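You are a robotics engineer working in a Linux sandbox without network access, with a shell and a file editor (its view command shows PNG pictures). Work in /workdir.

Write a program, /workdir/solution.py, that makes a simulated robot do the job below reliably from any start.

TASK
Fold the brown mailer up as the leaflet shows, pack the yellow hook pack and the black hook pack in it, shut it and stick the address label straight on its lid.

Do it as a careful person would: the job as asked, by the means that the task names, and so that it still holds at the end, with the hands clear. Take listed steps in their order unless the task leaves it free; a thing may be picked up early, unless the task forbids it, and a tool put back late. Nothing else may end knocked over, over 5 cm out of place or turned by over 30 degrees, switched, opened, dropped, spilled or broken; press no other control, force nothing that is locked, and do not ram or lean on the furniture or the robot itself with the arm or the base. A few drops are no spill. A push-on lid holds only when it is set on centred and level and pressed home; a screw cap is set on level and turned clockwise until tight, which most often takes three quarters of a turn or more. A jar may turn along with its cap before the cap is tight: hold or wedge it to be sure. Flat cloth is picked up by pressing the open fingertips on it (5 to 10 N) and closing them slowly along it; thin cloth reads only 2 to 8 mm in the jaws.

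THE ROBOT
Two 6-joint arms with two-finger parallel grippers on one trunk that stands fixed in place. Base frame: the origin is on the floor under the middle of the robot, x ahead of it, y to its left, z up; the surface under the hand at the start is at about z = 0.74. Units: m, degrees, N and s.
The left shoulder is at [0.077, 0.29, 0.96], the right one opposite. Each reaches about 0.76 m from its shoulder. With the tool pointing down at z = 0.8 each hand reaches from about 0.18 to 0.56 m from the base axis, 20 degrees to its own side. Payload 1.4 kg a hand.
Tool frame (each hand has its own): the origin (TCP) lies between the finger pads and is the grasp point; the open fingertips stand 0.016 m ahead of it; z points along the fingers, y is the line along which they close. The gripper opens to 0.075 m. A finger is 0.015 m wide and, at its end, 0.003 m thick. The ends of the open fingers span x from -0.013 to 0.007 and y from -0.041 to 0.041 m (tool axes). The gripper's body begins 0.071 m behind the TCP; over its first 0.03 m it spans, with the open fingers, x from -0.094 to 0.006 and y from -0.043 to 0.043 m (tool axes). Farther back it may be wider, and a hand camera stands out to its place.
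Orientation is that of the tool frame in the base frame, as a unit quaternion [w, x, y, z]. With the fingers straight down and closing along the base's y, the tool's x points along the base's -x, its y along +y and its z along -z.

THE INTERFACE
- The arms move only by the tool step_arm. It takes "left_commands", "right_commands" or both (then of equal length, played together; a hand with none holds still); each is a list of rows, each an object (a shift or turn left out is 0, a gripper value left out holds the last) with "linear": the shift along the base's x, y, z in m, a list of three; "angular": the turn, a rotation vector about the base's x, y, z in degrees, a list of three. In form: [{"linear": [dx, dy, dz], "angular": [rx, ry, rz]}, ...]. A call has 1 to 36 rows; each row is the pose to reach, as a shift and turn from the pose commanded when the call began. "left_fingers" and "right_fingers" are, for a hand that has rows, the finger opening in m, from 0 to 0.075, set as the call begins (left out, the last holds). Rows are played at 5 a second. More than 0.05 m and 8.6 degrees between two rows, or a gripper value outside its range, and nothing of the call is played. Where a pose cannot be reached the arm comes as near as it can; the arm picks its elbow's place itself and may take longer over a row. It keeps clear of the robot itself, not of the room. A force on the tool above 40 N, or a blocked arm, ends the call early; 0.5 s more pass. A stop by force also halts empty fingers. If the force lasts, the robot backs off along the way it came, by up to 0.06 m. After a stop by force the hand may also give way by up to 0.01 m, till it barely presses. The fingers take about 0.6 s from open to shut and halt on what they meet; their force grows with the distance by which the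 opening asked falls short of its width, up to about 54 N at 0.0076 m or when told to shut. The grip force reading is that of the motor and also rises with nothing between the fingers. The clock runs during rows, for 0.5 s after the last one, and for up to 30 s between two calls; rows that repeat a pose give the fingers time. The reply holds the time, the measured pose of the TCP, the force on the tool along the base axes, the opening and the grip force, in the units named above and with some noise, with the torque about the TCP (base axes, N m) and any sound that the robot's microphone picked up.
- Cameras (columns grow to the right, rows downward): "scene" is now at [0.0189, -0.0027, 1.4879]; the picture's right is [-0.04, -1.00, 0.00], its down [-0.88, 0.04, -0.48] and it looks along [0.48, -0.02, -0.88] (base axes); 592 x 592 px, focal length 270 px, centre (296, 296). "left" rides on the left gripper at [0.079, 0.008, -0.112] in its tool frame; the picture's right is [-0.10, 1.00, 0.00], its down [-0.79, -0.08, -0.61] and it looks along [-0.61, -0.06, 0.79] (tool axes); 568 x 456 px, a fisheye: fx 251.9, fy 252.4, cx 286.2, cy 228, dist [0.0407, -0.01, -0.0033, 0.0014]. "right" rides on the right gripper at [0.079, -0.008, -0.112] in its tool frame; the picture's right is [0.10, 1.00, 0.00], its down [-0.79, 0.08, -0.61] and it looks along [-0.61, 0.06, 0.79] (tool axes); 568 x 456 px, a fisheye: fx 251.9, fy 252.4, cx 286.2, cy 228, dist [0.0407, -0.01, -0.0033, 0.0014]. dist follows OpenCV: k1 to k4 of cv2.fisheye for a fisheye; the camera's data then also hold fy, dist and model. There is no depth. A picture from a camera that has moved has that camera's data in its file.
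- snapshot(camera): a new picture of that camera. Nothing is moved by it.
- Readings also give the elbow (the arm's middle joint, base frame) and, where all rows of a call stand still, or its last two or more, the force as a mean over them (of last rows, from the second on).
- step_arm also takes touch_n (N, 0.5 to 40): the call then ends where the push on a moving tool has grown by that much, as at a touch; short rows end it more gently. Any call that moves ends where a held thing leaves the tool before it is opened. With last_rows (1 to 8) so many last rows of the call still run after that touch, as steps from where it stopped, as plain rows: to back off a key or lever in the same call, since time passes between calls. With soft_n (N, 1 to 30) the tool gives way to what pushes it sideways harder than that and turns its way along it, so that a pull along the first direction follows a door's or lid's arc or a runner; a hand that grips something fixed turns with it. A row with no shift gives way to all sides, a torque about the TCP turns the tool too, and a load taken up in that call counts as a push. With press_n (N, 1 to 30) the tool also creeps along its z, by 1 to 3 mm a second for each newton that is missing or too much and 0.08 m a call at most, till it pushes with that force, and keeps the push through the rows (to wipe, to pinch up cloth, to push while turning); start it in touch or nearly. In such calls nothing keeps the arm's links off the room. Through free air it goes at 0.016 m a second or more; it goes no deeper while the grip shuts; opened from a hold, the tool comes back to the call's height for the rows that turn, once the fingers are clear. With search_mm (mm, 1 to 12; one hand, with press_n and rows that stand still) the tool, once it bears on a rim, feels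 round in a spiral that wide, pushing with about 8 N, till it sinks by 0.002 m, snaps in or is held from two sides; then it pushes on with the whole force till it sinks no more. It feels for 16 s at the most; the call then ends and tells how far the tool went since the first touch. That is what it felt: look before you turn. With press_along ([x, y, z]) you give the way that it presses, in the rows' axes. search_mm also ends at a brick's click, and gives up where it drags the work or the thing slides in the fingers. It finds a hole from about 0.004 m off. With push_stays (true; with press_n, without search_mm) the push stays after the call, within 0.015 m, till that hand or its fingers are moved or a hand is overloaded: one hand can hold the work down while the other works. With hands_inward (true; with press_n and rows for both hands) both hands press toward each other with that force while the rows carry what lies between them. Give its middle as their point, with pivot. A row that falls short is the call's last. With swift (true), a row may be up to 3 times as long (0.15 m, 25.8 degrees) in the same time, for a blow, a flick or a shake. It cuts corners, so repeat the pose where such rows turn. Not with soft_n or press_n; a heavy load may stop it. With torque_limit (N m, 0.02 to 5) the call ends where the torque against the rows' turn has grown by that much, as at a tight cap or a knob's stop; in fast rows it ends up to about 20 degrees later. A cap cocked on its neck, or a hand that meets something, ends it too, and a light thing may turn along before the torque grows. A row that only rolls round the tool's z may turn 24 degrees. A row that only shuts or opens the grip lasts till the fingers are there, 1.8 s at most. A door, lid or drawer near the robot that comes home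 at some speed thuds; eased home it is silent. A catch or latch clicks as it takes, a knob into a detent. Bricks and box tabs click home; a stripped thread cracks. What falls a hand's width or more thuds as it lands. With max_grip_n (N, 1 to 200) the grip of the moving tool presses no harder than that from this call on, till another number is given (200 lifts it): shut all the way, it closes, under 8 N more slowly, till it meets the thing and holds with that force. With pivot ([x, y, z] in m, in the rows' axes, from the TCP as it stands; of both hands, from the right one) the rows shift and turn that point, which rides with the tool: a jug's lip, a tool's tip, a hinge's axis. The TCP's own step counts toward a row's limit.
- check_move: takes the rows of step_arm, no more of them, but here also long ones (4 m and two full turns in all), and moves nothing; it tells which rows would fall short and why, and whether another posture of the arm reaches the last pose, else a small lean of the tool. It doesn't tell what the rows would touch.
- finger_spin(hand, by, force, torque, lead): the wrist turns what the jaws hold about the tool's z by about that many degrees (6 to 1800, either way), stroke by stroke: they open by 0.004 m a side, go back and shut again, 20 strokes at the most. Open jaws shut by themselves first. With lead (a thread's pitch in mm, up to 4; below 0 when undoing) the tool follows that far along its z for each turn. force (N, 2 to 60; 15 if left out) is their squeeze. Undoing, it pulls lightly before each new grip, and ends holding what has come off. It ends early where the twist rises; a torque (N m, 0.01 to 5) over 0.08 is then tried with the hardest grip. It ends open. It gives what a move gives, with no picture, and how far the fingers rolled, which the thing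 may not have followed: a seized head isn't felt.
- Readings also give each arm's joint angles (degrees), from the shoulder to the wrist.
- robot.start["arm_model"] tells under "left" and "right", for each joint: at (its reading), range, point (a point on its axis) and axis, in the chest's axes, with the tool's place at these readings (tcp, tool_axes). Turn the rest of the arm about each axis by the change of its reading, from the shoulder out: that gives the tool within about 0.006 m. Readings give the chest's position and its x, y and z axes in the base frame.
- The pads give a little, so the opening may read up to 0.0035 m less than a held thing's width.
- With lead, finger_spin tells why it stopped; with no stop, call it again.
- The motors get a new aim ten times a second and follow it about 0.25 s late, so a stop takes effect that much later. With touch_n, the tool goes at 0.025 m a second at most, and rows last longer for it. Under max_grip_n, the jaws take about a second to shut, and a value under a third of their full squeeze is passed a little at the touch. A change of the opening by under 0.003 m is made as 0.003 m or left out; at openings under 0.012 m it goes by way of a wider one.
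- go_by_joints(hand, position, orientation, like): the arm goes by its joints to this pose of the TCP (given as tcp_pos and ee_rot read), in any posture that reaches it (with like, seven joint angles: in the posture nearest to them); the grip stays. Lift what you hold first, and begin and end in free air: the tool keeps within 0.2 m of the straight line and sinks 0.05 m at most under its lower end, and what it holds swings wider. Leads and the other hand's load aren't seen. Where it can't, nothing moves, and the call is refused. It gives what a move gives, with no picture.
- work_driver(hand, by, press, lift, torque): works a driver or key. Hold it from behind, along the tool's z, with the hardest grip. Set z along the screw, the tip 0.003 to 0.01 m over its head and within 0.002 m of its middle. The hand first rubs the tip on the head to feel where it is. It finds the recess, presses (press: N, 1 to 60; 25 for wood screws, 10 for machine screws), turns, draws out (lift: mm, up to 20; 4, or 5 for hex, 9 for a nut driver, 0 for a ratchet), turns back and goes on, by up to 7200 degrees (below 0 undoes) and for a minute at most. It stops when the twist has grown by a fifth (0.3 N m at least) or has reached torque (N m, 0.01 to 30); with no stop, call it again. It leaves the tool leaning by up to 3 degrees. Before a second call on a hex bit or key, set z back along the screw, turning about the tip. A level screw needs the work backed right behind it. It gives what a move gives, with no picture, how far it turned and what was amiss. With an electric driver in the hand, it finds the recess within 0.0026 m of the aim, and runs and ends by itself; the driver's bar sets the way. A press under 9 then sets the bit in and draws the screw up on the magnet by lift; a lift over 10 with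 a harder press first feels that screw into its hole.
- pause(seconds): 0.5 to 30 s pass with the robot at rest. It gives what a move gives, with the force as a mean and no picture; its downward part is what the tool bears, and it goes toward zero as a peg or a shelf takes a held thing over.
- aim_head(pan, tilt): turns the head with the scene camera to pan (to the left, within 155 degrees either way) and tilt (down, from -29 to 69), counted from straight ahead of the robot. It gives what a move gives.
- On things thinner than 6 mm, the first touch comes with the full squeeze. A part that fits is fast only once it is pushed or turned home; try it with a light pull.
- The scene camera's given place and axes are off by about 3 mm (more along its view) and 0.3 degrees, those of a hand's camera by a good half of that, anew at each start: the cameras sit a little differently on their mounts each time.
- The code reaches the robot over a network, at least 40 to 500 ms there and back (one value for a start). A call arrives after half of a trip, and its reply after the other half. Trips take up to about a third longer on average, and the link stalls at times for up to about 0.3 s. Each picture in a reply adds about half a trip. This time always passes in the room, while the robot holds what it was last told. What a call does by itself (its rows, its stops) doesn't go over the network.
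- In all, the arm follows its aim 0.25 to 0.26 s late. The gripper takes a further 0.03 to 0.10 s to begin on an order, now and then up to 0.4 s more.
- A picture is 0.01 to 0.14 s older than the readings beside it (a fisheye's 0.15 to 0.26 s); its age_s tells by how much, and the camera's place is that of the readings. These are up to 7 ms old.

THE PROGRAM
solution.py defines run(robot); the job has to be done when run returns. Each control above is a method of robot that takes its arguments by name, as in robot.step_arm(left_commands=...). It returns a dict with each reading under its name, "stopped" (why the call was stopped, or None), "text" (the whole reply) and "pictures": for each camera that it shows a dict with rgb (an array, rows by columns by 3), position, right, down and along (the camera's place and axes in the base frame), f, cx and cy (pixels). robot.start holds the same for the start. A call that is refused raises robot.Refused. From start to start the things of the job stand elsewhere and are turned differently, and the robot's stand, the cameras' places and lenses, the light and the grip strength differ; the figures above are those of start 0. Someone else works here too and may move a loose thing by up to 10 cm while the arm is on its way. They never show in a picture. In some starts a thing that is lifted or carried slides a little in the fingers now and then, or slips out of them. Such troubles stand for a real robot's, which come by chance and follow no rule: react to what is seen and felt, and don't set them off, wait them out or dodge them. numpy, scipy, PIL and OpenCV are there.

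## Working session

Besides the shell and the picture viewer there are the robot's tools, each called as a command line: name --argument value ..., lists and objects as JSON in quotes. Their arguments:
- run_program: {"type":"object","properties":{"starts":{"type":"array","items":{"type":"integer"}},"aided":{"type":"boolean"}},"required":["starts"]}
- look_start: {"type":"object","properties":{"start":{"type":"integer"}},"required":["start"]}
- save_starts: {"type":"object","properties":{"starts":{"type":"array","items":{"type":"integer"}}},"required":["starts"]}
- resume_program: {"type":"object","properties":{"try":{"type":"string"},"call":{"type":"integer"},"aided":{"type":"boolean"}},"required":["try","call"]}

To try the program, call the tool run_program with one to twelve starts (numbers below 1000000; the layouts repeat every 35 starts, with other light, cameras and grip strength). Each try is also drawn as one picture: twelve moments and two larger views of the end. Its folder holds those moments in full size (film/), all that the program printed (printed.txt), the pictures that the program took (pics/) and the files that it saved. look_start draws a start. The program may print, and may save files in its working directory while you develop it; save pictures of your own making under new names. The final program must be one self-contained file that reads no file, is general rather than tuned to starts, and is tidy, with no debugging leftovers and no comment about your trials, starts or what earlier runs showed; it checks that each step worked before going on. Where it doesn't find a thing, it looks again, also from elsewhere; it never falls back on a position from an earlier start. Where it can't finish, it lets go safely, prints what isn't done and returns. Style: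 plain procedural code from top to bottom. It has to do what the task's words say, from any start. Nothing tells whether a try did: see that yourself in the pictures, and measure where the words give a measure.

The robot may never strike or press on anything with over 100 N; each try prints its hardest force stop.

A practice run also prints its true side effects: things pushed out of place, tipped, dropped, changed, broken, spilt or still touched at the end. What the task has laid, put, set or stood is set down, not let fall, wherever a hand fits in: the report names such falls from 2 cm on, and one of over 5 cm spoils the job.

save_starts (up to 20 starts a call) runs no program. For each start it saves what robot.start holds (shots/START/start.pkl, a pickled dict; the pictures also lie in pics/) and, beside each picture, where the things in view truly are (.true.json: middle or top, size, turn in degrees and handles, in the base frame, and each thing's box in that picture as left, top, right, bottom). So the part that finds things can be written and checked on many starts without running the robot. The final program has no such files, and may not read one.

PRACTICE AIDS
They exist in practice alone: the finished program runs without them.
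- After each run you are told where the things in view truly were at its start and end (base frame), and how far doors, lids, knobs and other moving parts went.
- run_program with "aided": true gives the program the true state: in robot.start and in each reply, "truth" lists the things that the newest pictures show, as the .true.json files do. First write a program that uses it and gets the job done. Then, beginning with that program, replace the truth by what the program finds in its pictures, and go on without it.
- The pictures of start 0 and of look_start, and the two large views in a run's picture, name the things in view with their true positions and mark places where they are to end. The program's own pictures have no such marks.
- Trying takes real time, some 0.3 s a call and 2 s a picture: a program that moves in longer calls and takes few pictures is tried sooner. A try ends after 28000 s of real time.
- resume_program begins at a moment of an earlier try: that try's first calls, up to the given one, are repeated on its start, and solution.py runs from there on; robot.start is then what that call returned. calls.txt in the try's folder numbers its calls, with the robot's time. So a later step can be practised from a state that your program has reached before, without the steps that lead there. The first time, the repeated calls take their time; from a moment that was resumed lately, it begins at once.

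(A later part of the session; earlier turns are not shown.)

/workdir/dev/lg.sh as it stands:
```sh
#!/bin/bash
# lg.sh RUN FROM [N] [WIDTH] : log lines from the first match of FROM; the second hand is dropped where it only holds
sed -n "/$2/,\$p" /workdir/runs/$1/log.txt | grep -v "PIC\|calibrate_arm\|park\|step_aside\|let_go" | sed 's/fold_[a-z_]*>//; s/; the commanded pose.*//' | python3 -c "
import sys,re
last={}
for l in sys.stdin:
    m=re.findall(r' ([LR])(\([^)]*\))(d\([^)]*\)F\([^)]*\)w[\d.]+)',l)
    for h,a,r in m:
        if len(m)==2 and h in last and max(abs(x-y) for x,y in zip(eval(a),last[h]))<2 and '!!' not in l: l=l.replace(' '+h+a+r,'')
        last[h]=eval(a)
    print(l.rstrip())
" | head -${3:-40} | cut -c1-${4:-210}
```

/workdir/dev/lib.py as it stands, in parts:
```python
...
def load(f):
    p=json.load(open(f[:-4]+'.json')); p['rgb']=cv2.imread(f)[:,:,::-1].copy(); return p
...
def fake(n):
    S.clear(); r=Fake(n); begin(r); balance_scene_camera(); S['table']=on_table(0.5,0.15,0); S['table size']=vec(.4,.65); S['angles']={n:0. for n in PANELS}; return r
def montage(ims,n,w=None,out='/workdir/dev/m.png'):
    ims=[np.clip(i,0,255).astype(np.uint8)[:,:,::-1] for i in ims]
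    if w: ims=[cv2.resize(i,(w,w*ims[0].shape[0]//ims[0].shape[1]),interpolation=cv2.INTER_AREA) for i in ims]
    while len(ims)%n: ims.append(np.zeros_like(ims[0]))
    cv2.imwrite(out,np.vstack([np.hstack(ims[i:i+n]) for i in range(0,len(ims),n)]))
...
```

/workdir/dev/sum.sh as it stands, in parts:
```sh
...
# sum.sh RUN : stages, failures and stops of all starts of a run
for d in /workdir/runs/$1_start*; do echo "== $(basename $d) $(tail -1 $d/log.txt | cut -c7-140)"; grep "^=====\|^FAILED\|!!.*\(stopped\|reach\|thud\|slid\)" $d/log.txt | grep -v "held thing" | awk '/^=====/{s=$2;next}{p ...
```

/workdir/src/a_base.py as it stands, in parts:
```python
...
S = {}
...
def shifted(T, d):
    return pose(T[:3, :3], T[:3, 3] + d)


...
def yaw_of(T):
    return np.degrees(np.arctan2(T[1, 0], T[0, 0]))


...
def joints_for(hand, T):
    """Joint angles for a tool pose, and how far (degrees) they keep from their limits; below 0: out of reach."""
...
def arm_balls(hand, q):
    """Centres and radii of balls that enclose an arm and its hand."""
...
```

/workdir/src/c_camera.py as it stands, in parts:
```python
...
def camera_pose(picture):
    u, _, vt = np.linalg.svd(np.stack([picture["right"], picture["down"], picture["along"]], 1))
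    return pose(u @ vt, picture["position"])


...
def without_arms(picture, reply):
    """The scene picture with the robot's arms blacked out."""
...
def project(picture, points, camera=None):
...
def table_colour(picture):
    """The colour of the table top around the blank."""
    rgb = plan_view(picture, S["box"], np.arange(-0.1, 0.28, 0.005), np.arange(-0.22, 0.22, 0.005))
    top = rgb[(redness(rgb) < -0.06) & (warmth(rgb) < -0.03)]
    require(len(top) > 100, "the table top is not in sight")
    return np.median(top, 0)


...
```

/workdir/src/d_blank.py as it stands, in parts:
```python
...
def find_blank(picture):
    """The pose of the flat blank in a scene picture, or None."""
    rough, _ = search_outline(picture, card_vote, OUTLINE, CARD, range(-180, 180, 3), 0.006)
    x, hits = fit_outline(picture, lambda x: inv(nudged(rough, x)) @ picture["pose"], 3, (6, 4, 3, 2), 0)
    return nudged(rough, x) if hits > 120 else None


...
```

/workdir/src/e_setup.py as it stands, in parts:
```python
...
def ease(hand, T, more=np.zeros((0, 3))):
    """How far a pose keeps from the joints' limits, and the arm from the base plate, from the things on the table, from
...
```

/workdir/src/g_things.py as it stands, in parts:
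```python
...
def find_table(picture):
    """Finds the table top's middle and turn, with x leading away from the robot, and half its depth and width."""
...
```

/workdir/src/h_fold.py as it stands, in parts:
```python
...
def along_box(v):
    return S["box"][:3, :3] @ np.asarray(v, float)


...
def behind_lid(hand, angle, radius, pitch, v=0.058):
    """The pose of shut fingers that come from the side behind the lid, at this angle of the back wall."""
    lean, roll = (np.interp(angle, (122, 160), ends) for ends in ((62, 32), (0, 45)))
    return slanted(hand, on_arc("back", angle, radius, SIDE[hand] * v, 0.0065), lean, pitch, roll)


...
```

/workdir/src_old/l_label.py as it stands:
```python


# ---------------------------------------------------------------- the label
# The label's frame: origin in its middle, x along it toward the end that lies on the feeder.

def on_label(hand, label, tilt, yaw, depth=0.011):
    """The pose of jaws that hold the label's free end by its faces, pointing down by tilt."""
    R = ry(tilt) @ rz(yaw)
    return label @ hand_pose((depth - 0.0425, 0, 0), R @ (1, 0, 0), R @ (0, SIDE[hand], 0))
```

```bash
cd /workdir; python3 - <<'E'
import glob,pickle,numpy as np
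exec(open('dev/lib.py').read())
np.set_printoptions(precision=3,suppress=True)
n,name,d=pickle.load(open(glob.glob('runs/097_start2/ck_*fold_side_right.pkl')[0],'rb'))
S.update(d)
fs=sorted(glob.glob('runs/097_start2/st_2[0-3]*.pkl')); print(fs)
S.update(pickle.load(open(fs[-1],'rb')))
print(S['box'][:2,3],yaw_of(S['box']))
T=behind_lid('left',60,0.084,10,0.15)
for lab,U in (('aim',T),('blocked',shifted(T,along_box((0.005,-0.012,0.019)))),('2',shifted(T,along_box((-0.012,-0.004,0.04))))):
    q=joints_for('left',U)[0]; c,r=arm_balls('left',q); print(lab,q,'ease',ease('left',U)); print(np.c_[c,r,c[:,1]+r][4:14].T)
# table ends of all layouts
out=[]
for s in range(35):
    r=fake(s); pic=without_arms(r.start['pictures']['scene'],r.start)
    try:
        S['box']=find_blank(pic); S['table colour']=table_colour(pic); find_table(pic)
        out.append('%d:(%.2f,%.2f,%.0f|%.2f)'%(s,S['table'][0,3]-S['table size'][0],S['table'][1,3]+S['table size'][1],yaw_of(S['table']),S['table size'][1]))
    except Exception as e: out.append(f'{s}:?')
print(' '.join(out))
E
```

```text
['runs/097_start2/st_203.pkl', 'runs/097_start2/st_210.pkl', 'runs/097_start2/st_222.pkl']
[0.389 0.111] 5.8034391744517055
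aim [-17.296  58.547  74.171  59.016  28.178 -24.552] ease 18.03667379463935
[[0.294 0.375 0.41  0.445 0.473 0.505 0.505 0.49  0.542 0.55 ]
 [0.373 0.398 0.409 0.42  0.429 0.439 0.439 0.434 0.45  0.453]
 [1.098 1.101 1.067 1.033 1.006 0.976 0.976 0.903 0.892 0.935]
 [0.06  0.05  0.05  0.05  0.05  0.05  0.04  0.04  0.04  0.04 ]
 [0.433 0.448 0.459 0.47  0.479 0.489 0.479 0.474 0.49  0.493]]
blocked [-15.684  56.021  74.158  58.575  27.891 -21.177] ease 16.21443706810787
[[0.29  0.371 0.408 0.445 0.474 0.508 0.508 0.497 0.549 0.555]
 [0.365 0.387 0.398 0.408 0.416 0.426 0.426 0.423 0.437 0.439]
 [1.108 1.115 1.082 1.05  1.024 0.995 0.995 0.922 0.914 0.957]
 [0.06  0.05  0.05  0.05  0.05  0.05  0.04  0.04  0.04  0.04 ]
 [0.425 0.437 0.448 0.458 0.466 0.476 0.466 0.463 0.477 0.479]]
2 [-17.096  51.203  78.332  61.832  28.138 -24.137] ease 8.757088465811321
[[0.276 0.357 0.393 0.43  0.46  0.493 0.493 0.479 0.53  0.539]
 [0.366 0.391 0.403 0.414 0.423 0.433 0.433 0.429 0.445 0.447]
 [1.125 1.133 1.102 1.07  1.044 1.016 1.016 0.943 0.932 0.975]
 [0.06  0.05  0.05  0.05  0.05  0.05  0.04  0.04  0.04  0.04 ]
 [0.426 0.441 0.453 0.464 0.473 0.483 0.473 0.469 0.485 0.487]]Traceback (most recent call last):
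  File "<stdin>", line 15, in <module>
  File "<string>", line 413, in without_arms
KeyError: 'colour'
```

View /workdir/runs/097_start2/film/10_956s.png

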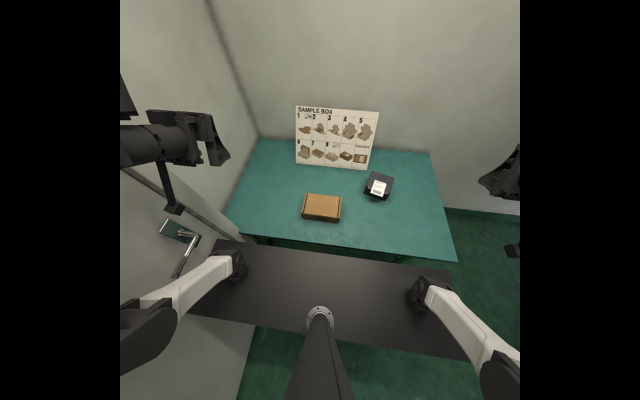

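```bash
cd /workdir; sed -n 1,60p src/c_camera.py; ls runs/097_start2/pics | head -8
```

```text
# ---------------------------------------------------------------- cameras

def camera_pose(picture):
    u, _, vt = np.linalg.svd(np.stack([picture["right"], picture["down"], picture["along"]], 1))
    return pose(u @ vt, picture["position"])


def developed(raw, camera):
    """A picture with the camera's calibrated pose under "pose" and its colours, freed of their cast, under "colour"."""
    picture = dict(raw, pose=camera_pose(raw))
    if camera == "scene":
        picture["pose"] = picture["pose"] @ S["head error"]
    else:
        picture["joints"] = joints_for(camera, picture["pose"] @ inv(S["mount"][camera]))[0]
        picture["pose"] = true_pose(camera, picture["joints"]) @ S["mount"][camera]
    picture["colour"] = cv2.GaussianBlur(raw["rgb"].astype(np.float32), (0, 0), 0.7) * S["gain"][camera]
    return picture


def look(camera):
    return developed(S["robot"].snapshot(camera=camera)["pictures"][camera], camera)


def without_arms(picture, reply):
    """The scene picture with the robot's arms blacked out."""
    colour = picture["colour"].copy()
    for hand in HANDS:
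        for centre, radius in zip(*arm_balls(hand, read_joints(reply, hand))):
            depth = apply(inv(picture["pose"]), centre)[2]
            if depth > 0.1:
                cv2.circle(colour, [int(c) for c in project(picture, centre)], int(1.15 * radius * picture["f"] / depth), 0, -1)
    return dict(picture, colour=colour)


def is_seen(rgb):
    return cv2.erode((rgb.sum(-1) > 1).astype(np.float32), np.ones((5, 5)))


def project(picture, points, camera=None):
    c = apply(inv(picture["pose"] if camera is None else camera), points)
    if "dist" not in picture:
        return c[..., :2] / np.maximum(c[..., 2:], 1e-3) * picture["f"] + [picture["cx"], picture["cy"]]
    r = np.hypot(c[..., 0], c[..., 1]) + 1e-12
    angle = np.arctan2(r, c[..., 2])
    scale = angle * np.polyval(list(picture["dist"][::-1]) + [1], angle * angle) / r
    return c[..., :2] * scale[..., None] * [picture["f"], picture["fy"]] + [picture["cx"], picture["cy"]]


def sample(image, uv):
    uv = np.asarray(uv, np.float32)
    return cv2.remap(image, uv[..., 0], uv[..., 1], cv2.INTER_LINEAR)


def plan_view(picture, frame, xs, ys):
    """The picture as seen square onto the plane z = 0 of a frame; rows run along xs, columns along ys."""
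    grid = np.stack(np.broadcast_arrays(xs[:, None], ys[None, :], 0.0), -1)
    return sample(picture["colour"], project(picture, apply(frame, grid)))

000_left.json
000_left.png
000_right.json
000_right.png
000_scene.json
000_scene.png
002_scene.json
002_scene.png
```

```bash
cd /workdir; python3 - <<'E'
exec(open('dev/lib.py').read())
np.set_printoptions(precision=3,suppress=True)
ims=[]
for s in (2,3,1,5):
    p=load(f'runs/097_start{s}/pics/002_scene.png'); p['pose']=camera_pose(p)
    im=(255*(p['rgb']/255)**0.75).astype(np.uint8)
    im=cv2.resize(im[60:592,0:330],None,fx=1.6,fy=1.6,interpolation=cv2.INTER_CUBIC).copy()
    P=lambda q:tuple(((project(p,np.array(q,float))-(0,60))*1.6).astype(int).tolist())
    for y,c in ((0.45,(255,0,0)),(0.5,(255,255,0)),(0.55,(0,255,0)),(0.6,(0,128,255))):
        for x in np.arange(-0.5,0.1,0.05): cv2.circle(im,P((x,y,0)),1,c,-1)
        for x in np.arange(0.1,1.01,0.1): cv2.circle(im,P((x,y,0.74)),2,c,-1)
    ims.append(im)
montage(ims[:3],3)
E
```

```text
(no output)
```

View /workdir/dev/m.png

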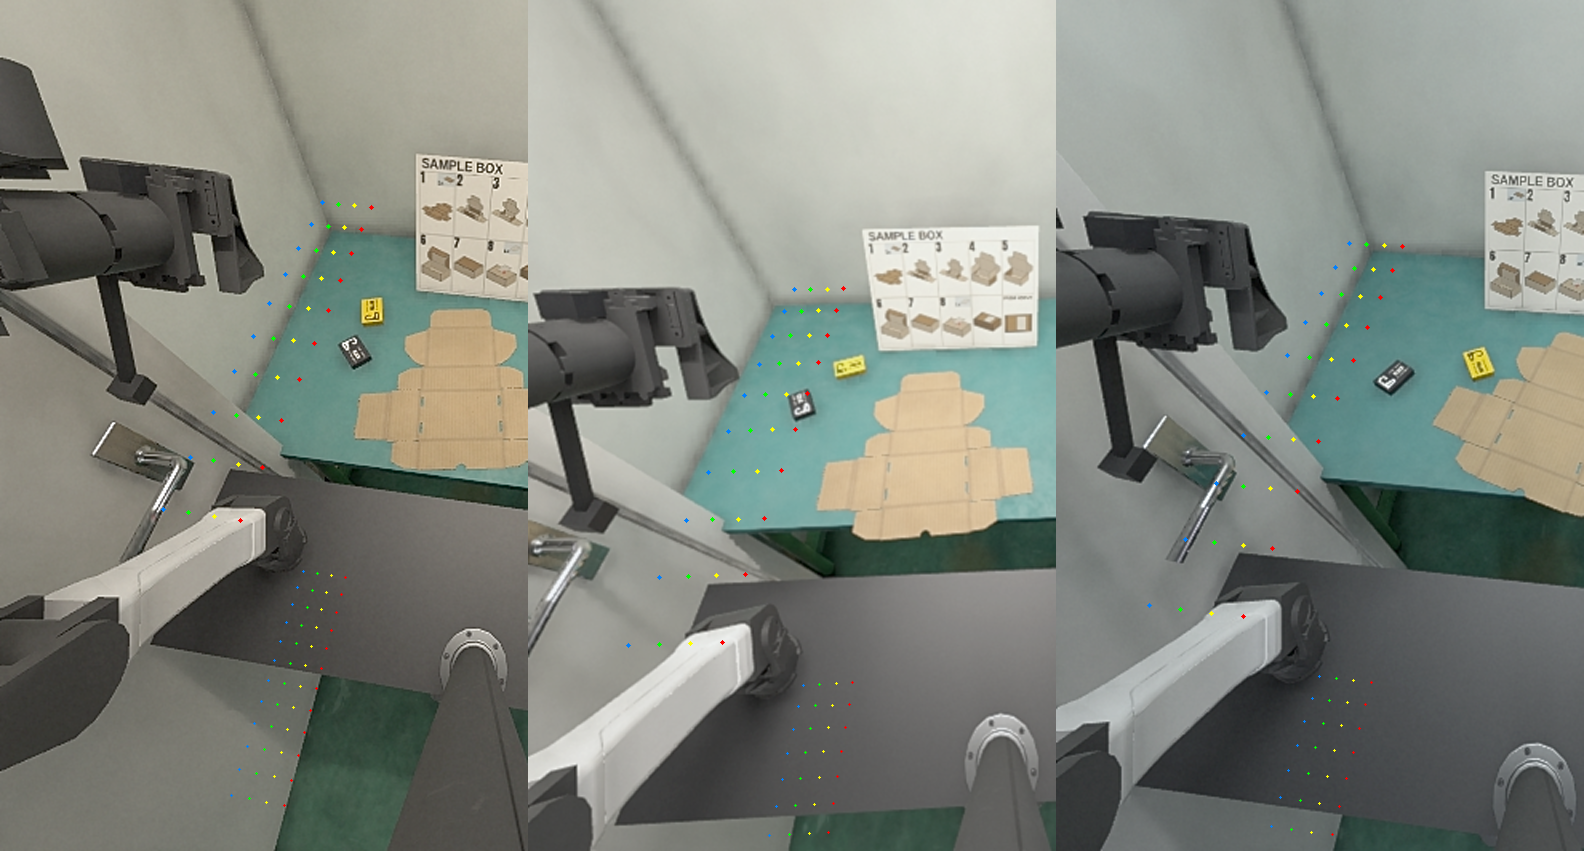

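```bash
cd /workdir; dev/lg.sh 097_start5 "^143 " 9 230; echo; dev/lg.sh 097_start7 "===== put_in_pack_black" 32 200 | grep -v "^time\|^left_\|^right_"; cat src/j_packs.py; sed -n 42,90p src/g_things.py
```

```text
   track 0.60 box-0,-6,-1 at [411.5 124.6] 9
144 roll_side L(-20,148,90)d(-2,1,-3)F(-3,-1,0)w0.0 R(-68,-35,34)d(10,-1,6)F(-3,-3,10)w2.5 | lfe=86 lo=48 box-0,-6,-1
145 roll_side L(-8,70,56)d(1,0,3)F(2,2,2)w60.5 | lfe=90 lbe=91 lo=90 lt=50 li=32 box-0,-6,-1
146 roll_side L(5,74,44)d(-0,-2,4)F(2,0,1)w46.4 | lt=73 li=44 box-0,-6,-1
147 roll_side L(16,74,31)d(-2,1,-1)F(-1,1,4)w27.7 | li=82 box-0,-6,-1
148 roll_side L(36,78,24)d(-4,-2,-3)F(-3,1,2)w27.7 | lt=70 li=89 box-0,-6,-1
149 roll_side L(36,85,24)d(-3,-1,-3)F(1,-2,-3)w9.7 | li=111 box+1,-7,-1
150 roll_side>grip L(36,85,24)d(-3,-1,-3)F(1,-1,-0)w8.6 | lt=68 box+1,-7,-1
151 lock_side L(36,85,17)d(4,-3,11)F(-0,-1,1)w8.6 R(-68,-35,34)d(15,0,9)F(0,0,-1)w2.5 |  box+3,-6,-1 t1 !! stopped in row 4 (left hand): the arm was blocked

===== put_in_pack_black t=657 T=1 lt=84 lw=13
   track 0.96 box-4,-6,+0 lid 3/0 at [388.5  69.9] 5
306 seek>go L(-79,258,244)d(-2,2,-2)F(1,1,1)w54.9 |  box-4,-6,+0
309 carry_in>go L(162,174,97)d(-3,3,-4)F(-2,2,1)w74.9 |  box-3,-6,+0
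311 put_in_pack>carry_in L(168,174,7)d(-1,-6,19)F(-3,1,14)w74.9 | Lid=-5 lw=3 box-2,-5,-2 t15
312 carry_in>grip L(168,174,7)d(-1,-8,18)F(-3,1,14)w0.4 | B=89 box-2,-5,-2 t15
FAILED Failed('the black pack was not caught') F=90 B=89 Lid=-5 T=1 lfe=90 lbe=90 rbe=90 lo=90 lt=84 li=95 lw=1
313 clear_hands L(168,174,7)d(-1,-8,18)F(-4,1,15)w0.4 |  box-2,-5,-2 t15
314 clear_hands>grip L(168,174,7)d(-1,-8,18)F(-4,1,14)w20.4 |  box-2,-5,-2 t15
315 clear_hands L(142,155,44)d(-5,1,-5)F(5,-2,-2)w20.4 | Lid=-2 lw=6 box-0,-10,-8
316 clear_hands L(142,155,100)d(-2,1,-3)F(1,1,-2)w20.4 |  box-0,-10,-8
318 clear_hands R(-108,-382,440)d(-1,1,3)F(-0,2,-1)w0.0 |  box-0,-10,-8
319 clear_hands>grip R(-108,-382,440)d(-1,1,3)F(1,1,1)w20.0 |  box-0,-10,-8
320 clear_hands R(-108,-382,440)d(-1,1,3)F(1,-1,2)w20.0 |  box-0,-10,-8
   track 0.96 box-2,-6,+1 front 98/-999 back 87/-999 lid 3/-2 at [391.5  66. ] -4
   track 0.96 box-2,-6,+1 lid 3/-2 at [391.7  65.9] -4
330 seek>go L(-120,247,244)d(-3,1,-3)F(1,1,1)w20.4 |  box-2,-6,+1
333 seek>go L(14,195,244)d(11,1,-5)F(-7,1,-3)w20.4 |  box-2,-6,+1
336 carry_in>go L(136,200,97)d(-2,3,-2)F(-2,-0,1)w74.7 |  box-2,-6,+1
FAILED Failed('the black pack is no longer where it was') F=90 B=89 Lid=-2 T=1 lfe=90 lbe=90 lo=90 lt=84 li=95 lw=6 rw=1
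338 clear_hands L(136,200,97)d(-2,3,-2)F(-0,0,2)w74.7 |  box-2,-6,+1
339 clear_hands>grip L(136,200,97)d(-2,2,-2)F(-0,1,1)w74.7 |  box-2,-6,+1
340 clear_hands L(113,177,134)d(-4,2,-4)F(2,1,-1)w74.7 |  box-2,-6,+1
341 clear_hands L(113,177,134)d(-4,2,-4)F(-0,1,-2)w74.7 |  box-2,-6,+1
343 clear_hands R(-53,-390,440)d(-2,2,3)F(0,-0,0)w20.0 |  box-2,-6,+1
344 clear_hands>grip R(-53,-390,440)d(-2,2,3)F(1,2,0)w40.0 |  box-2,-6,+1
345 clear_hands R(-53,-390,440)d(-2,2,3)F(0,0,0)w40.0 |  box-2,-6,+1
   track 0.97 box-2,-6,+1 front 100/-999 back 88/-999 lid 2/-2 at [391.9  66. ] -4
   track 0.97 box-2,-6,+1 lid 2/-2 at [391.8  65.9] -4
355 seek>go L(-120,247,244)d(-3,2,-3)F(1,1,1)w74.7 |  box-2,-6,+1
358 carry_in>go L(132,200,97)d(-3,2,-1)F(-1,0,1)w74.7 |  box-2,-6,+1
FAILED Failed('the black pack is no longer where it was') F=90 B=89 Lid=-2 T=1 lfe=90 lbe=90 lo=90 lt=84 li=95 lw=6 rw=1


# ---------------------------------------------------------------- packing

PACK_GRASP = hand_pose((0.003, 0, 0.0065), ry(-41) @ (0, 0, -1), ry(-41) @ (-1, 0, 0))
PACK_VOTES = {"yellow": yellow_vote, "black": black_vote}


def seek(what, find, hand):
    """Looks for a thing with the scene camera and a hand's camera, from one lookout after the other."""
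    for x, y in ((None, None), (0.29, 0.32), (0.42, 0.26), (0.25, 0.2)):
        park(*HANDS) if x is None else go(hand, pose(DOWN, (x, SIDE[hand] * y, 1)))
        for camera in ("scene", hand):
            found = find(without_arms(look(camera), S["reply"]) if camera == "scene" else look(camera))
            if found is not None:
                return found
    raise Failed(f"the {what} was not found")


def packed():
    """For each pack that lies in the mailer, how far it lies left of the middle."""
    park(*HANDS)
    track("lid")
    picture, floor, found = look("scene"), raised(S["box"], CARD), {}
    starts = [vec(*x) for x in itertools.product((-16, 0, 16), range(-48, 49, 16), range(0, 180, 45))]
    for colour, vote_of in PACK_VOTES.items():
        x, agreement = fit_solids([picture], vote_of, floor[:3, 3], 0.12, lambda x: [apply(nudged(floor, x), PACK)], vec(6, 6, 10), starts)
        if agreement > 0.25 and abs(x[0]) < 35 and abs(x[1]) < 60:
            found[colour] = x[1] / 1000
    return found


def pack_grasp(hand, pack):
    """Of the two ways to take a pack by its long sides, the one that is easier to reach."""
    return max((pack @ pose(rz(a)) @ PACK_GRASP for a in (0, 180)),
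               key=lambda T: min(ease(hand, U, mailer_edges()) for U in (T, raised(T, 0.09))))


def round_the_wing(hand, start, end):
    """A way for a pack from beside the mailer to above its floor that passes in front of the standing lid's wing."""
    abreast = lambda T, v: shifted(T, along_box((0, max(0, v - (inv(S["box"]) @ T)[1, 3]), 0)))
    before = shifted(end, along_box((-0.035, 0, 0)))
    return [start, abreast(start, 0.22)] + swing(hand, abreast(start, 0.22), abreast(before, 0.19)) + [before]


def carry_in(colour, v):
    """Takes a pack by its long sides and sets it down in the mailer, this far left of the middle."""
    hand = "left"
    pack = seek(colour + " pack", lambda picture: find_pack(colour, picture), hand)
    take = pack_grasp(hand, pack)
    go(hand, raised(take, 0.09), 0.075)
    seen, agreement = fit_pack(look(hand), pack)
    require(agreement > 0.6 and distance(seen, pack) < 0.02, f"the {colour} pack is no longer where it was")
    take = seen @ inv(pack) @ take
    move({hand: [raised(take, 0.04), take]}, speed=0.08)
    grip({hand: 0}, 7, max_grip_n=10)
    require(0.042 < opening(hand) < 0.053, f"the {colour} pack was not caught")
    S["carried"] = take
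    put = S["box"] @ pose(rx(9 * np.sign(v)), (0.002, v, CARD + 0.0035)) @ PACK_GRASP
    move({hand: round_the_wing(hand, raised(take, 0.09), raised(put, 0.09))}, speed=0.2, rest=1)
    require(opening(hand) > 0.04, f"the {colour} pack slipped out of the fingers")
    move({hand: [raised(put, 0.06), put, (put, (0, 0, -1.5))]}, speed=0.08, rest=1)
    move({hand: put}, fingers={hand: 0.055}, rest=3, max_grip_n=200)
    del S["carried"]
    move({hand: [raised(put, 0.05), shifted(put, along_box((-0.035, 0, 0.1)))]}, speed=0.12)


def put_in_pack(colour):
    inside = packed()
    if colour not in inside:
        carry_in(colour, 0.032 if sum(inside.values()) < 0 else -0.032)
        require(colour in packed(), f"the {colour} pack is not in the mailer")

def yellow_vote(rgb):
    return 2 * cv2.morphologyEx(is_yellow(rgb).astype(np.float32), cv2.MORPH_CLOSE, np.ones((7, 7))) - 1


def black_vote(rgb):
    black = (1 - is_table(rgb)) * ramp(warmth(rgb), 0.07, 0.04)
    return 2 * cv2.morphologyEx(black.astype(np.float32), cv2.MORPH_OPEN, np.ones((4, 4))) - 1


def printed_vote(rgb):
    """As black_vote, but only near white print, of which the robot's dark parts have none."""
    dark, level = is_dark(rgb)
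    near = lambda mask: cv2.dilate(mask.astype(np.float32), np.ones((19, 19)))
    vote = black_vote(rgb)
    return np.minimum(vote, 1.3 * near(np.maximum(vote, 0) * ramp(rgb.sum(-1) / level, 0.9, 1.2)) * near(dark) - 0.3)


def fit_pack(picture, rough):
    """A pack's pose near a rough one, and how well it agrees with the picture."""
    vote_of = lambda rgb: 1 - 2 * is_table(rgb)
    solids_of = lambda x: [apply(nudged(rough, x), PACK + np.sign(PACK) * (1, 1, 0) * x[3] / 1000)]
    x, agreement = fit_solids([picture], vote_of, rough[:3, 3], 0.09, solids_of, vec(6, 6, 10, 1))
    return nudged(rough, x), agreement


def find_pack(colour, picture):
    """The pose of a pack that lies free on the table, or None."""
    rough, seen = search_outline(picture, yellow_vote if colour == "yellow" else printed_vote,
                                 rectangle(0.076, 0.052), 0.01, range(0, 180, 10), 0.003)
    pack, agreement = fit_pack(picture, rough)
    return pack if seen > 0.55 and agreement > 0.6 else None


def fit_label(picture, rough, free_height=0.01):
    """The label's pose near a rough one, and how well it agrees with the picture."""
    placed = lambda x: raised(nudged(rough, x), x[3] / 1000)
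    x, agreement = fit_solids([picture], white_vote, rough[:3, 3], 0.09, lambda x: [apply(placed(x), LABEL)], vec(5, 5, 4, free_height))
    return placed(x), agreement


def find_label(picture):
    """The pose of the label on its feeder, or None."""
    rough, seen = search_outline(picture, white_vote, LABEL[:, :2], FEEDER_TOP, range(0, 180, 6), 0.003)
    label, agreement = fit_label(picture, raised(rough, FEEDER_TOP))
    dark = is_dark(plan_view(picture, label, np.linspace(-0.12, 0.12, 81), np.linspace(-0.1, 0.1, 67)))[0]
    if dark[:20, 18:49].mean() > dark[-20:, 18:49].mean():
        label = label @ pose(rz(180))
    return label if seen > 0.55 and agreement > 0.6 else None
```

```bash
cd /workdir; grep -H "blocked" runs/0[5-9]*/log.txt | grep -v "097_start2" | sed 's/; the commanded.*//; s/runs.//; s/.log.txt//' | cut -c1-210 | tail -12; sed -n 1,40p dev/clear.py
```

```text
063_start0:103 pinch>hop R(-110,-57,61)d(1,-10,50)F(-0,-0,1)w40.0 |  box-1,-5,+0 !! right hand out of reach, approached as far as the arm can: row 17 (row 17: the arm would meet the robot's body; short by 0.011
063_start0:FAILED Failed("a move was cut short: stopped in row 17 (right hand): the arm was blocked (arm near the robot's body)
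063_start2:93 pinch>hop R(-111,-58,60)d(2,2,28)F(-1,-1,0)w40.0 |  box-2,-1,-0 !! right hand out of reach, approached as far as the arm can: row 17 (row 17: the arm would meet the robot's body; short by 0.007 m 
063_start2:FAILED Failed("a move was cut short: stopped in row 17 (right hand): the arm was blocked (arm near the robot's body)
076_start0:141 fold_side>roll_side L(36,85,15)d(3,-7,17)F(0,1,3)w9.3 R(-58,-39,34)d(9,1,5)F(0,-0,1)w2.3 | lt=77 li=103 box+6,-5,-1 !! stopped in row 4 (left hand): the arm was blocked
076_start0:FAILED Failed('a move was cut short: stopped in row 4 (left hand): the arm was blocked
081_start0:183 press_sides L(-10,81,65)d(32,-43,5)F(1,-0,1)w0.0 | ri=94 box-3,-7,+2 !! the left forearm leant on something, up to 13 N | stopped in row 9 (left hand): the arm was blocked (forearm on something o
081_start0:FAILED Failed('a move was cut short: stopped in row 9 (left hand): the arm was blocked (forearm on something outside)
097_start5:151 fold_side>lock_side L(36,85,17)d(4,-3,11)F(-0,-1,1)w8.6 R(-68,-35,34)d(15,0,9)F(0,0,-1)w2.5 |  box+3,-6,-1 t1 !! stopped in row 4 (left hand): the arm was blocked
097_start5:FAILED Failed('a move was cut short: stopped in row 4 (left hand): the arm was blocked
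exec(open('/workdir/dev/col.py').read().split("if __name__")[0])
from scipy.optimize import differential_evolution
S.clear(); begin(Fake(0)); S['angles']={n:0. for n in PANELS}; S['box']=np.eye(4)
FING=FING[::2]; _P={}
def cloud(h,w):
    if (h,w) not in _P:
        p=parts(h,w); p['body']=p['body'][::3]; p['mot']=p['mot'][::3]; _P[h,w]=np.vstack(list(p.values())),sum(([k]*len(v) for k,v in p.items()),[])
    return _P[h,w]
def pdist(name,pts,changes=None):
    """distance of points to a convex panel"""
    c=PANELS[name][2][::2,:2]; q=apply(inv(placings(changes)[name]),pts); d=np.roll(c,-1,0)-c; n=np.c_[d[:,1],-d[:,0]]/np.linalg.norm(d,axis=1)[:,None]
    n*=np.sign(((c-c.mean(0))*n).sum(1))[:,None]; out=(q[:,:2]@n.T-(c*n).sum(1)).max(1); z=np.abs(q[:,2]-CARD/2)-CARD/2
    return np.where(out>0,np.hypot(out,z.clip(0)),z)*1000
def gap(h,T,w,name,changes=None,skip=0):
    P,lab=cloud(h,w); d=pdist(name,apply(T,P),changes)+1000*(P[:,2]>0.016-skip); i=d.argmin(); return d[i],lab[i],(P[i]*1000).round()
```

```bash
cd /workdir; cat dev/ed.py; cat src/k_lid.py src/l_label.py; cat dev/t_plan.py | head -50
```

```text
def sub(f,a,b):
    f='/workdir/src/'+f+'.py' if '/' not in f else f; s=open(f).read(); assert a in s,(f,a); open(f,'w').write(s.replace(a,b))
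def cut(f,a,b,new):
    f='/workdir/src/'+f+'.py' if '/' not in f else f; s=open(f).read(); i=s.index(a); j=s.index(b,i+1) if b else len(s); open(f,'w').write(s[:i]+new+s[j:])


# ---------------------------------------------------------------- the lid

def twist_wing(hand):
    """Pinches a wing of the standing lid and turns it forward; the lid leans back a little so that the wing clears the side."""
    name, lid = hand + " wing", S["angles"]["lid"]
    start = S["box"] @ placings()[name]
    grasp = lambda lean: inv(start) @ slanted(hand, on_arc(name, S["angles"][name], 0.018, -SIDE[hand] * 0.185), lean, 0, 90)
    at = lambda lean, back, angle: S["box"] @ placings({"lid": lid - back, name: angle})[name] @ grasp(lean)
    lean = easiest(hand, lambda lean: [backed(start @ grasp(lean), 0.05), at(lean, 10, 25), at(lean, 0, 95)], (42, 50, 35, 58, 28))
    pinch(hand, start @ grasp(lean), 0.05, 0.13, back=0.05)
    work(hand, [at(lean, *way) for way in ((10, 25), (10, 50), (5, 75), (0, 95))], speed=0.08, rest=3)
    work(hand, [at(lean, 0, 72), at(lean, 0, 50)], speed=0.08)
    work(hand, [at(lean, 0, 50)], fingers={hand: 0.03}, rest=2)
    work(hand, [backed(at(lean, 0, 50), 0.06)])
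    S["angles"][name] = 50


def crease_wing(hand):
    """Pushes a wing on round with the front finger and shuts the jaws on wing and lid.
    So sharp a fold springs back to about square."""
    name, along, width = hand + " wing", -SIDE[hand] * 0.18, 0.054
    front = lambda a: slanted(hand, on_arc(name, a, 0.036, along, np.interp(a, (60, 100), (0.0045, 0.0015))), 60, 0, 90, -width / 2)
    hop(hand, backed(front(20), 0.04), 0.13, width)
    work(hand, [front(20)] + [(front(a), spring(name, a) / 0.036 * tangent(name, a)) for a in range(45, 136, 15)], speed=0.07)
    shut = slanted(hand, on_arc(name, 180, 0.032, along, 0.0015), 60, 0, 90)
    work(hand, [shut], fingers={hand: 0}, rest=10)
    thickness = opening(hand)
    work(hand, [shut], fingers={hand: width}, rest=2)
    work(hand, [front(a) for a in (135, 115, 95, 80)] + [backed(front(80), 0.05)], speed=0.1)
    require(0.004 < thickness < 0.012, f"the {hand} wing was not folded")
    S["angles"][name] = 96


def take_hold(hand):
    """Holds the mailer by its front wall, at the place for work on its lid."""
    step_aside(*HANDS)
    track("lid")
    hold_front_wall(hand, choose_place(CLOSING_POSES)[0])
    track("lid")


def fold_wing(hand):
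    take_hold(other(hand))
    if S["angles"][hand + " wing"] < 40:
        twist_wing(hand)
    crease_wing(hand)
    step_aside(hand)
    release(0.04)


def fold_flap():
    """Pinches the tuck flap and bends it forward, leaning the lid back to get further."""
    hand = "right"
    take_hold(other(hand))
    start = S["angles"]["lid"]

    def at(lean, flap, lid):
        point = apply(placings({"lid": lid, "flap": flap})["flap"], (0.2475, 0.02 * SIDE[hand], CARD / 2))
        return slanted(hand, point, lean, flap + lid + S["angles"]["back"] - 90, 90)

    lean = easiest(hand, lambda lean: [backed(at(lean, 0, start), 0.05), at(lean, 100, -28)], (35, 42, 49, 56, 63))
    pinch(hand, at(lean, 0, start), 0.06, 0.22, back=0.05)
    work(hand, [at(lean, flap, -0.28 * flap) for flap in (20, 40, 60, 80, 100)], speed=0.08, rest=6)
    work(hand, [at(lean, 80, -12), at(lean, 58, 8), at(lean, 56, 0)], speed=0.08)
    work(hand, [at(lean, 56, 0)], fingers={hand: 0.04}, rest=2)
    work(hand, [backed(at(lean, 56, 0), 0.06)])
    S["angles"].update(flap=55, lid=0)
    release(0.04)
    step_aside(*HANDS)
    track("lid", "flap", also={"flap": 0})
    require(S["angles"]["flap"] > 25, "the tuck flap did not stay bent")


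def over_ridge(hand, lid, flap, lean):
    """The pose of open jaws whose front fingertip is on the flap and whose rear one is on the lid, or over it;
    and the force that holds both creases at these angles."""
    placed = placings({"lid": lid, "flap": flap})
    point = apply(placed["flap"], (0.2625, 0.01 * SIDE[hand], -0.001))
    depth = apply(inv(crease_frame("lid", lid)), point)[2] + 0.0025
    levers = [np.cross(point - apply(placed[name], PANELS[name][1][:3, 3]), (0, 1, 0))[[0, 2]] for name in ("lid", "flap")]
    u, z = np.linalg.solve(levers, [spring("lid", lid), spring("flap", flap)])
    return slanted(hand, point, lean, max(0, lid - np.degrees(np.arccos(depth / 0.042))), 90, -0.021), along_box((0.9 * u, 0, z))


def tuck_flap(hand, lean):
    """Pushes the flap in with the front finger and leads the lid down with the rear one, till the flap is behind the
    front wall. The mailer backs onto the other hand, whose give tells where it is. Gives the lead that the hand needed."""
    box, stop, lead = S["box"], tool(other(hand)), np.zeros(3)
    for way in ((0, 0), (15, 58), (26, 67), (31, 78), (33, 90), (35, 100), (38, 110), (43, 116), (49, 118), (54, 118), (58, 118), (62, 118), (66, 116)):
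        way = np.maximum(way, (S["angles"]["lid"], S["angles"]["flap"]))
        for _ in range(3):
            T, force = over_ridge(hand, *way, lean)
            move({hand: [(shifted(T, lead), force)]}, speed=0.05)
            S["box"] = shifted(box, along_box((max(0, (apply(tool(other(hand)), TIP) - apply(stop, TIP)) @ box[:3, 0]), 0, 0)))
            off = apply(over_ridge(hand, *way, lean)[0], TIP) - apply(tool(hand), TIP)
            lead = np.clip(lead + 0.6 * off, -0.012, 0.012)
            if np.linalg.norm(off) < 0.0035:
                break
    return lead


def shut_lid():
    lid, flap = S["angles"]["lid"], S["angles"]["flap"]
    on_lid = lambda hand, lid, pitch, lean: slanted(hand, on_arc("lid", lid, 0.076, 0.01 * SIDE[hand], 0.0025), lean, pitch, 90, 0.021)
    behind = lambda hand: behind_lid(hand, 90, 0.052, 0, -0.01)
    hand, lean = max(((h, lean) for lean in (25, 35, 45) for h in HANDS), key=lambda way: min(
        8, ease(way[0], raised(over_ridge(way[0], lid, flap, way[1])[0], 0.03)), ease(way[0], on_lid(way[0], 90, -8, way[1])),
        ease(other(way[0]), behind(other(way[0])))))
    holder = other(hand)
    stop, clear = shifted(behind(holder), along_box((-0.004, 0, 0))), shifted(behind(holder), along_box((0.02, 0, 0)))
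    go(holder, backed(clear, 0.13), 0)
    move({holder: [clear, stop]}, speed=0.08, rest=2)
    track()
    hop(hand, raised(over_ridge(hand, lid, flap, lean)[0], 0.02), 0.2, 0.042)
    lead = tuck_flap(hand, lean)
    move({hand: [(shifted(on_lid(hand, a, pitch, lean), share * lead), along_box((2.5 * share, 0, -1.5)))
                 for a, pitch, share in ((69, 36, 1), (73, 28, 0.6), (78, 12, 0), (84, 0, 0), (88, -8, 0))]}, speed=0.05)
    home = on_lid(hand, 90, -8, lean)
    move({hand: [(home, (0, 0, -7))], holder: clear}, speed=0.05, rest=3)
    move({hand: [home, raised(home, 0.008)]}, speed=0.08)
    grip({hand: 0.075})
    move({hand: raised(home, 0.09), holder: backed(clear, 0.08)}, speed=0.08)
    S["angles"].update(lid=90, flap=90)
    step_aside(*HANDS)
    track("lid", "flap", also={"lid": 50, "flap": 50}, cameras=HANDS)
    require(S["angles"]["lid"] > 76, "the lid did not stay shut")


# ---------------------------------------------------------------- the label

LABEL_PLACE = pose(p=(0, -0.02, 0.063))


def on_label(hand, label, tilt, yaw, depth=0.013):
    """The pose of jaws that hold the label's free end by its faces, pointing down by tilt."""
    R = ry(tilt) @ rz(yaw)
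    return label @ hand_pose((depth - 0.0425, 0, 0), R @ (1, 0, 0), R @ (0, SIDE[hand], 0))


def laid(hand, slope, yaw):
    """The pose of the jaws when the label's far end lies in its place and the label rises from there at this slope."""
    free, a = 0.072, np.radians(slope)
    return on_label(hand, S["box"] @ shifted(LABEL_PLACE, (free * (1 - np.cos(a)), 0, free * np.sin(a))), 25 + 0.6 * max(0, 24 - slope), yaw)


def stick_label():
    """Peels the label off its feeder, lays it on the lid far end first, and dabs it down with the other hand."""
    hand, helper = "right", "left"
    label = seek("label", find_label, hand)
    track()
    tilt, yaw = max(((t, y) for t in (25, 35, 45) for y in range(-30, 31, 5)), key=lambda way: min(
        10, ease(hand, on_label(hand, label, *way)), ease(hand, raised(backed(on_label(hand, label, *way), 0.04), 0.06)),
        ease(hand, laid(hand, 8, way[1])), ease(hand, laid(hand, 31, way[1]))) - 0.05 * (way[0] + abs(way[1])))
    go(hand, raised(backed(on_label(hand, label, tilt, yaw), 0.03), 0.06), 0.024)
    seen, agreement = fit_label(look(hand), label, 2)
    require(agreement > 0.6 and distance(seen, label) < 0.02, "the label is no longer where it was")
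    take = on_label(hand, seen, tilt, yaw)
    move({hand: [backed(take, 0.035), take]}, speed=0.06)
    settle(hand)
    grip({hand: 0})
    move({hand: [shifted(take, seen[:3, :3] @ d) for d in ((-0.005, 0, 0.01), (-0.01, 0, 0.025), (-0.02, 0, 0.05), (-0.03, 0, 0.085))]}, speed=0.04)
    over = raised(laid(hand, 31, yaw), 0.015)
    hop(hand, over, 0.16)
    settle(hand)
    usual = shifted(S["box"] @ LABEL_PLACE, along_box((0.0425, 0, 0.015))) @ pose(ry(31)) @ pose(p=(-0.0425, 0, 0))
    moved = lambda x: nudged(S["box"], x) @ inv(S["box"])
    x, agreement = fit_solids([look("scene")], white_vote, usual[:3, 3], 0.09, lambda x: [apply(moved(x) @ usual, LABEL)], vec(4, 4, 3))
    require(agreement > 0.5, "the label is not in the fingers")
    lay = lambda slope: inv(moved(x)) @ laid(hand, slope, yaw)
    move({hand: raised(lay(31), 0.012)}, speed=0.03)
    settle(hand)
    move({hand: [lay(slope) for slope in (31, 24, 16, 8)]}, speed=0.03)
    dab = lambda u: slanted(helper, (u, LABEL_PLACE[1, 3], 0.065), 22, 0, 90)
    press = lambda u: move({helper: [raised(dab(u), 0.008), dab(u), (dab(u), (0, 0, -5))]}, speed=0.06, rest=2)
    lift = lambda u: move({helper: [dab(u), raised(dab(u), 0.008)]}, speed=0.06)
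    hop(helper, raised(dab(0.032), 0.015), 0.13, 0)
    press(0.032)
    lift(0.032)
    press(0.016)
    opened = raised(lay(8), 0.003)
    move({hand: opened}, fingers={hand: 0.012}, rest=2)
    move({hand: shifted(opened, along_box((-0.025, 0, 0.008)))}, speed=0.03)
    move({hand: shifted(opened, along_box((-0.025, SIDE[hand] * 0.14, 0.06)))})
    lift(0.016)
    for u in (0, -0.012, -0.024, -0.036):
        press(u)
        lift(u)
    step_aside(*HANDS)
exec(open('/workdir/dev/rec.py').read())
S['table']=on_table(0.55,0.1,0); S['table size']=vec(.33,.55); S['box']=on_table(.4,0,0); S['obstacles']=np.zeros((0,3))
for name,P,d,gs in (('lift',FRONT_POSES+TAKING_POSES,.3,(0,1)),('lid',LID_POSES+TAKING_POSES,.28,(2,)),('back',BACK_POSES+TAKING_POSES,.23,(6,)),('left',SIDE_POSES,.15,(3,)),('right',mirrored(SIDE_POSES)+PACKING_POSES,.15,(4,9)),('close',CLOSING_POSES,.15,(5,))):
    t=time.time(); B,bad=choose_place(P,d); t=time.time()-t
    R=[r for r in chain(B,on_table(0.55,0.1,0)) if r[3] in gs]; e=sorted((round(float(ease(r[1],r[4]))),r[1][0],r[0].replace('>move','').replace('>work','')[-28:]) for r in R)
    print(name,B[:2,3]*1000,'%.0f bad %.1f %.1fs'%(yaw_of(B),bad,t),e[:3])
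```

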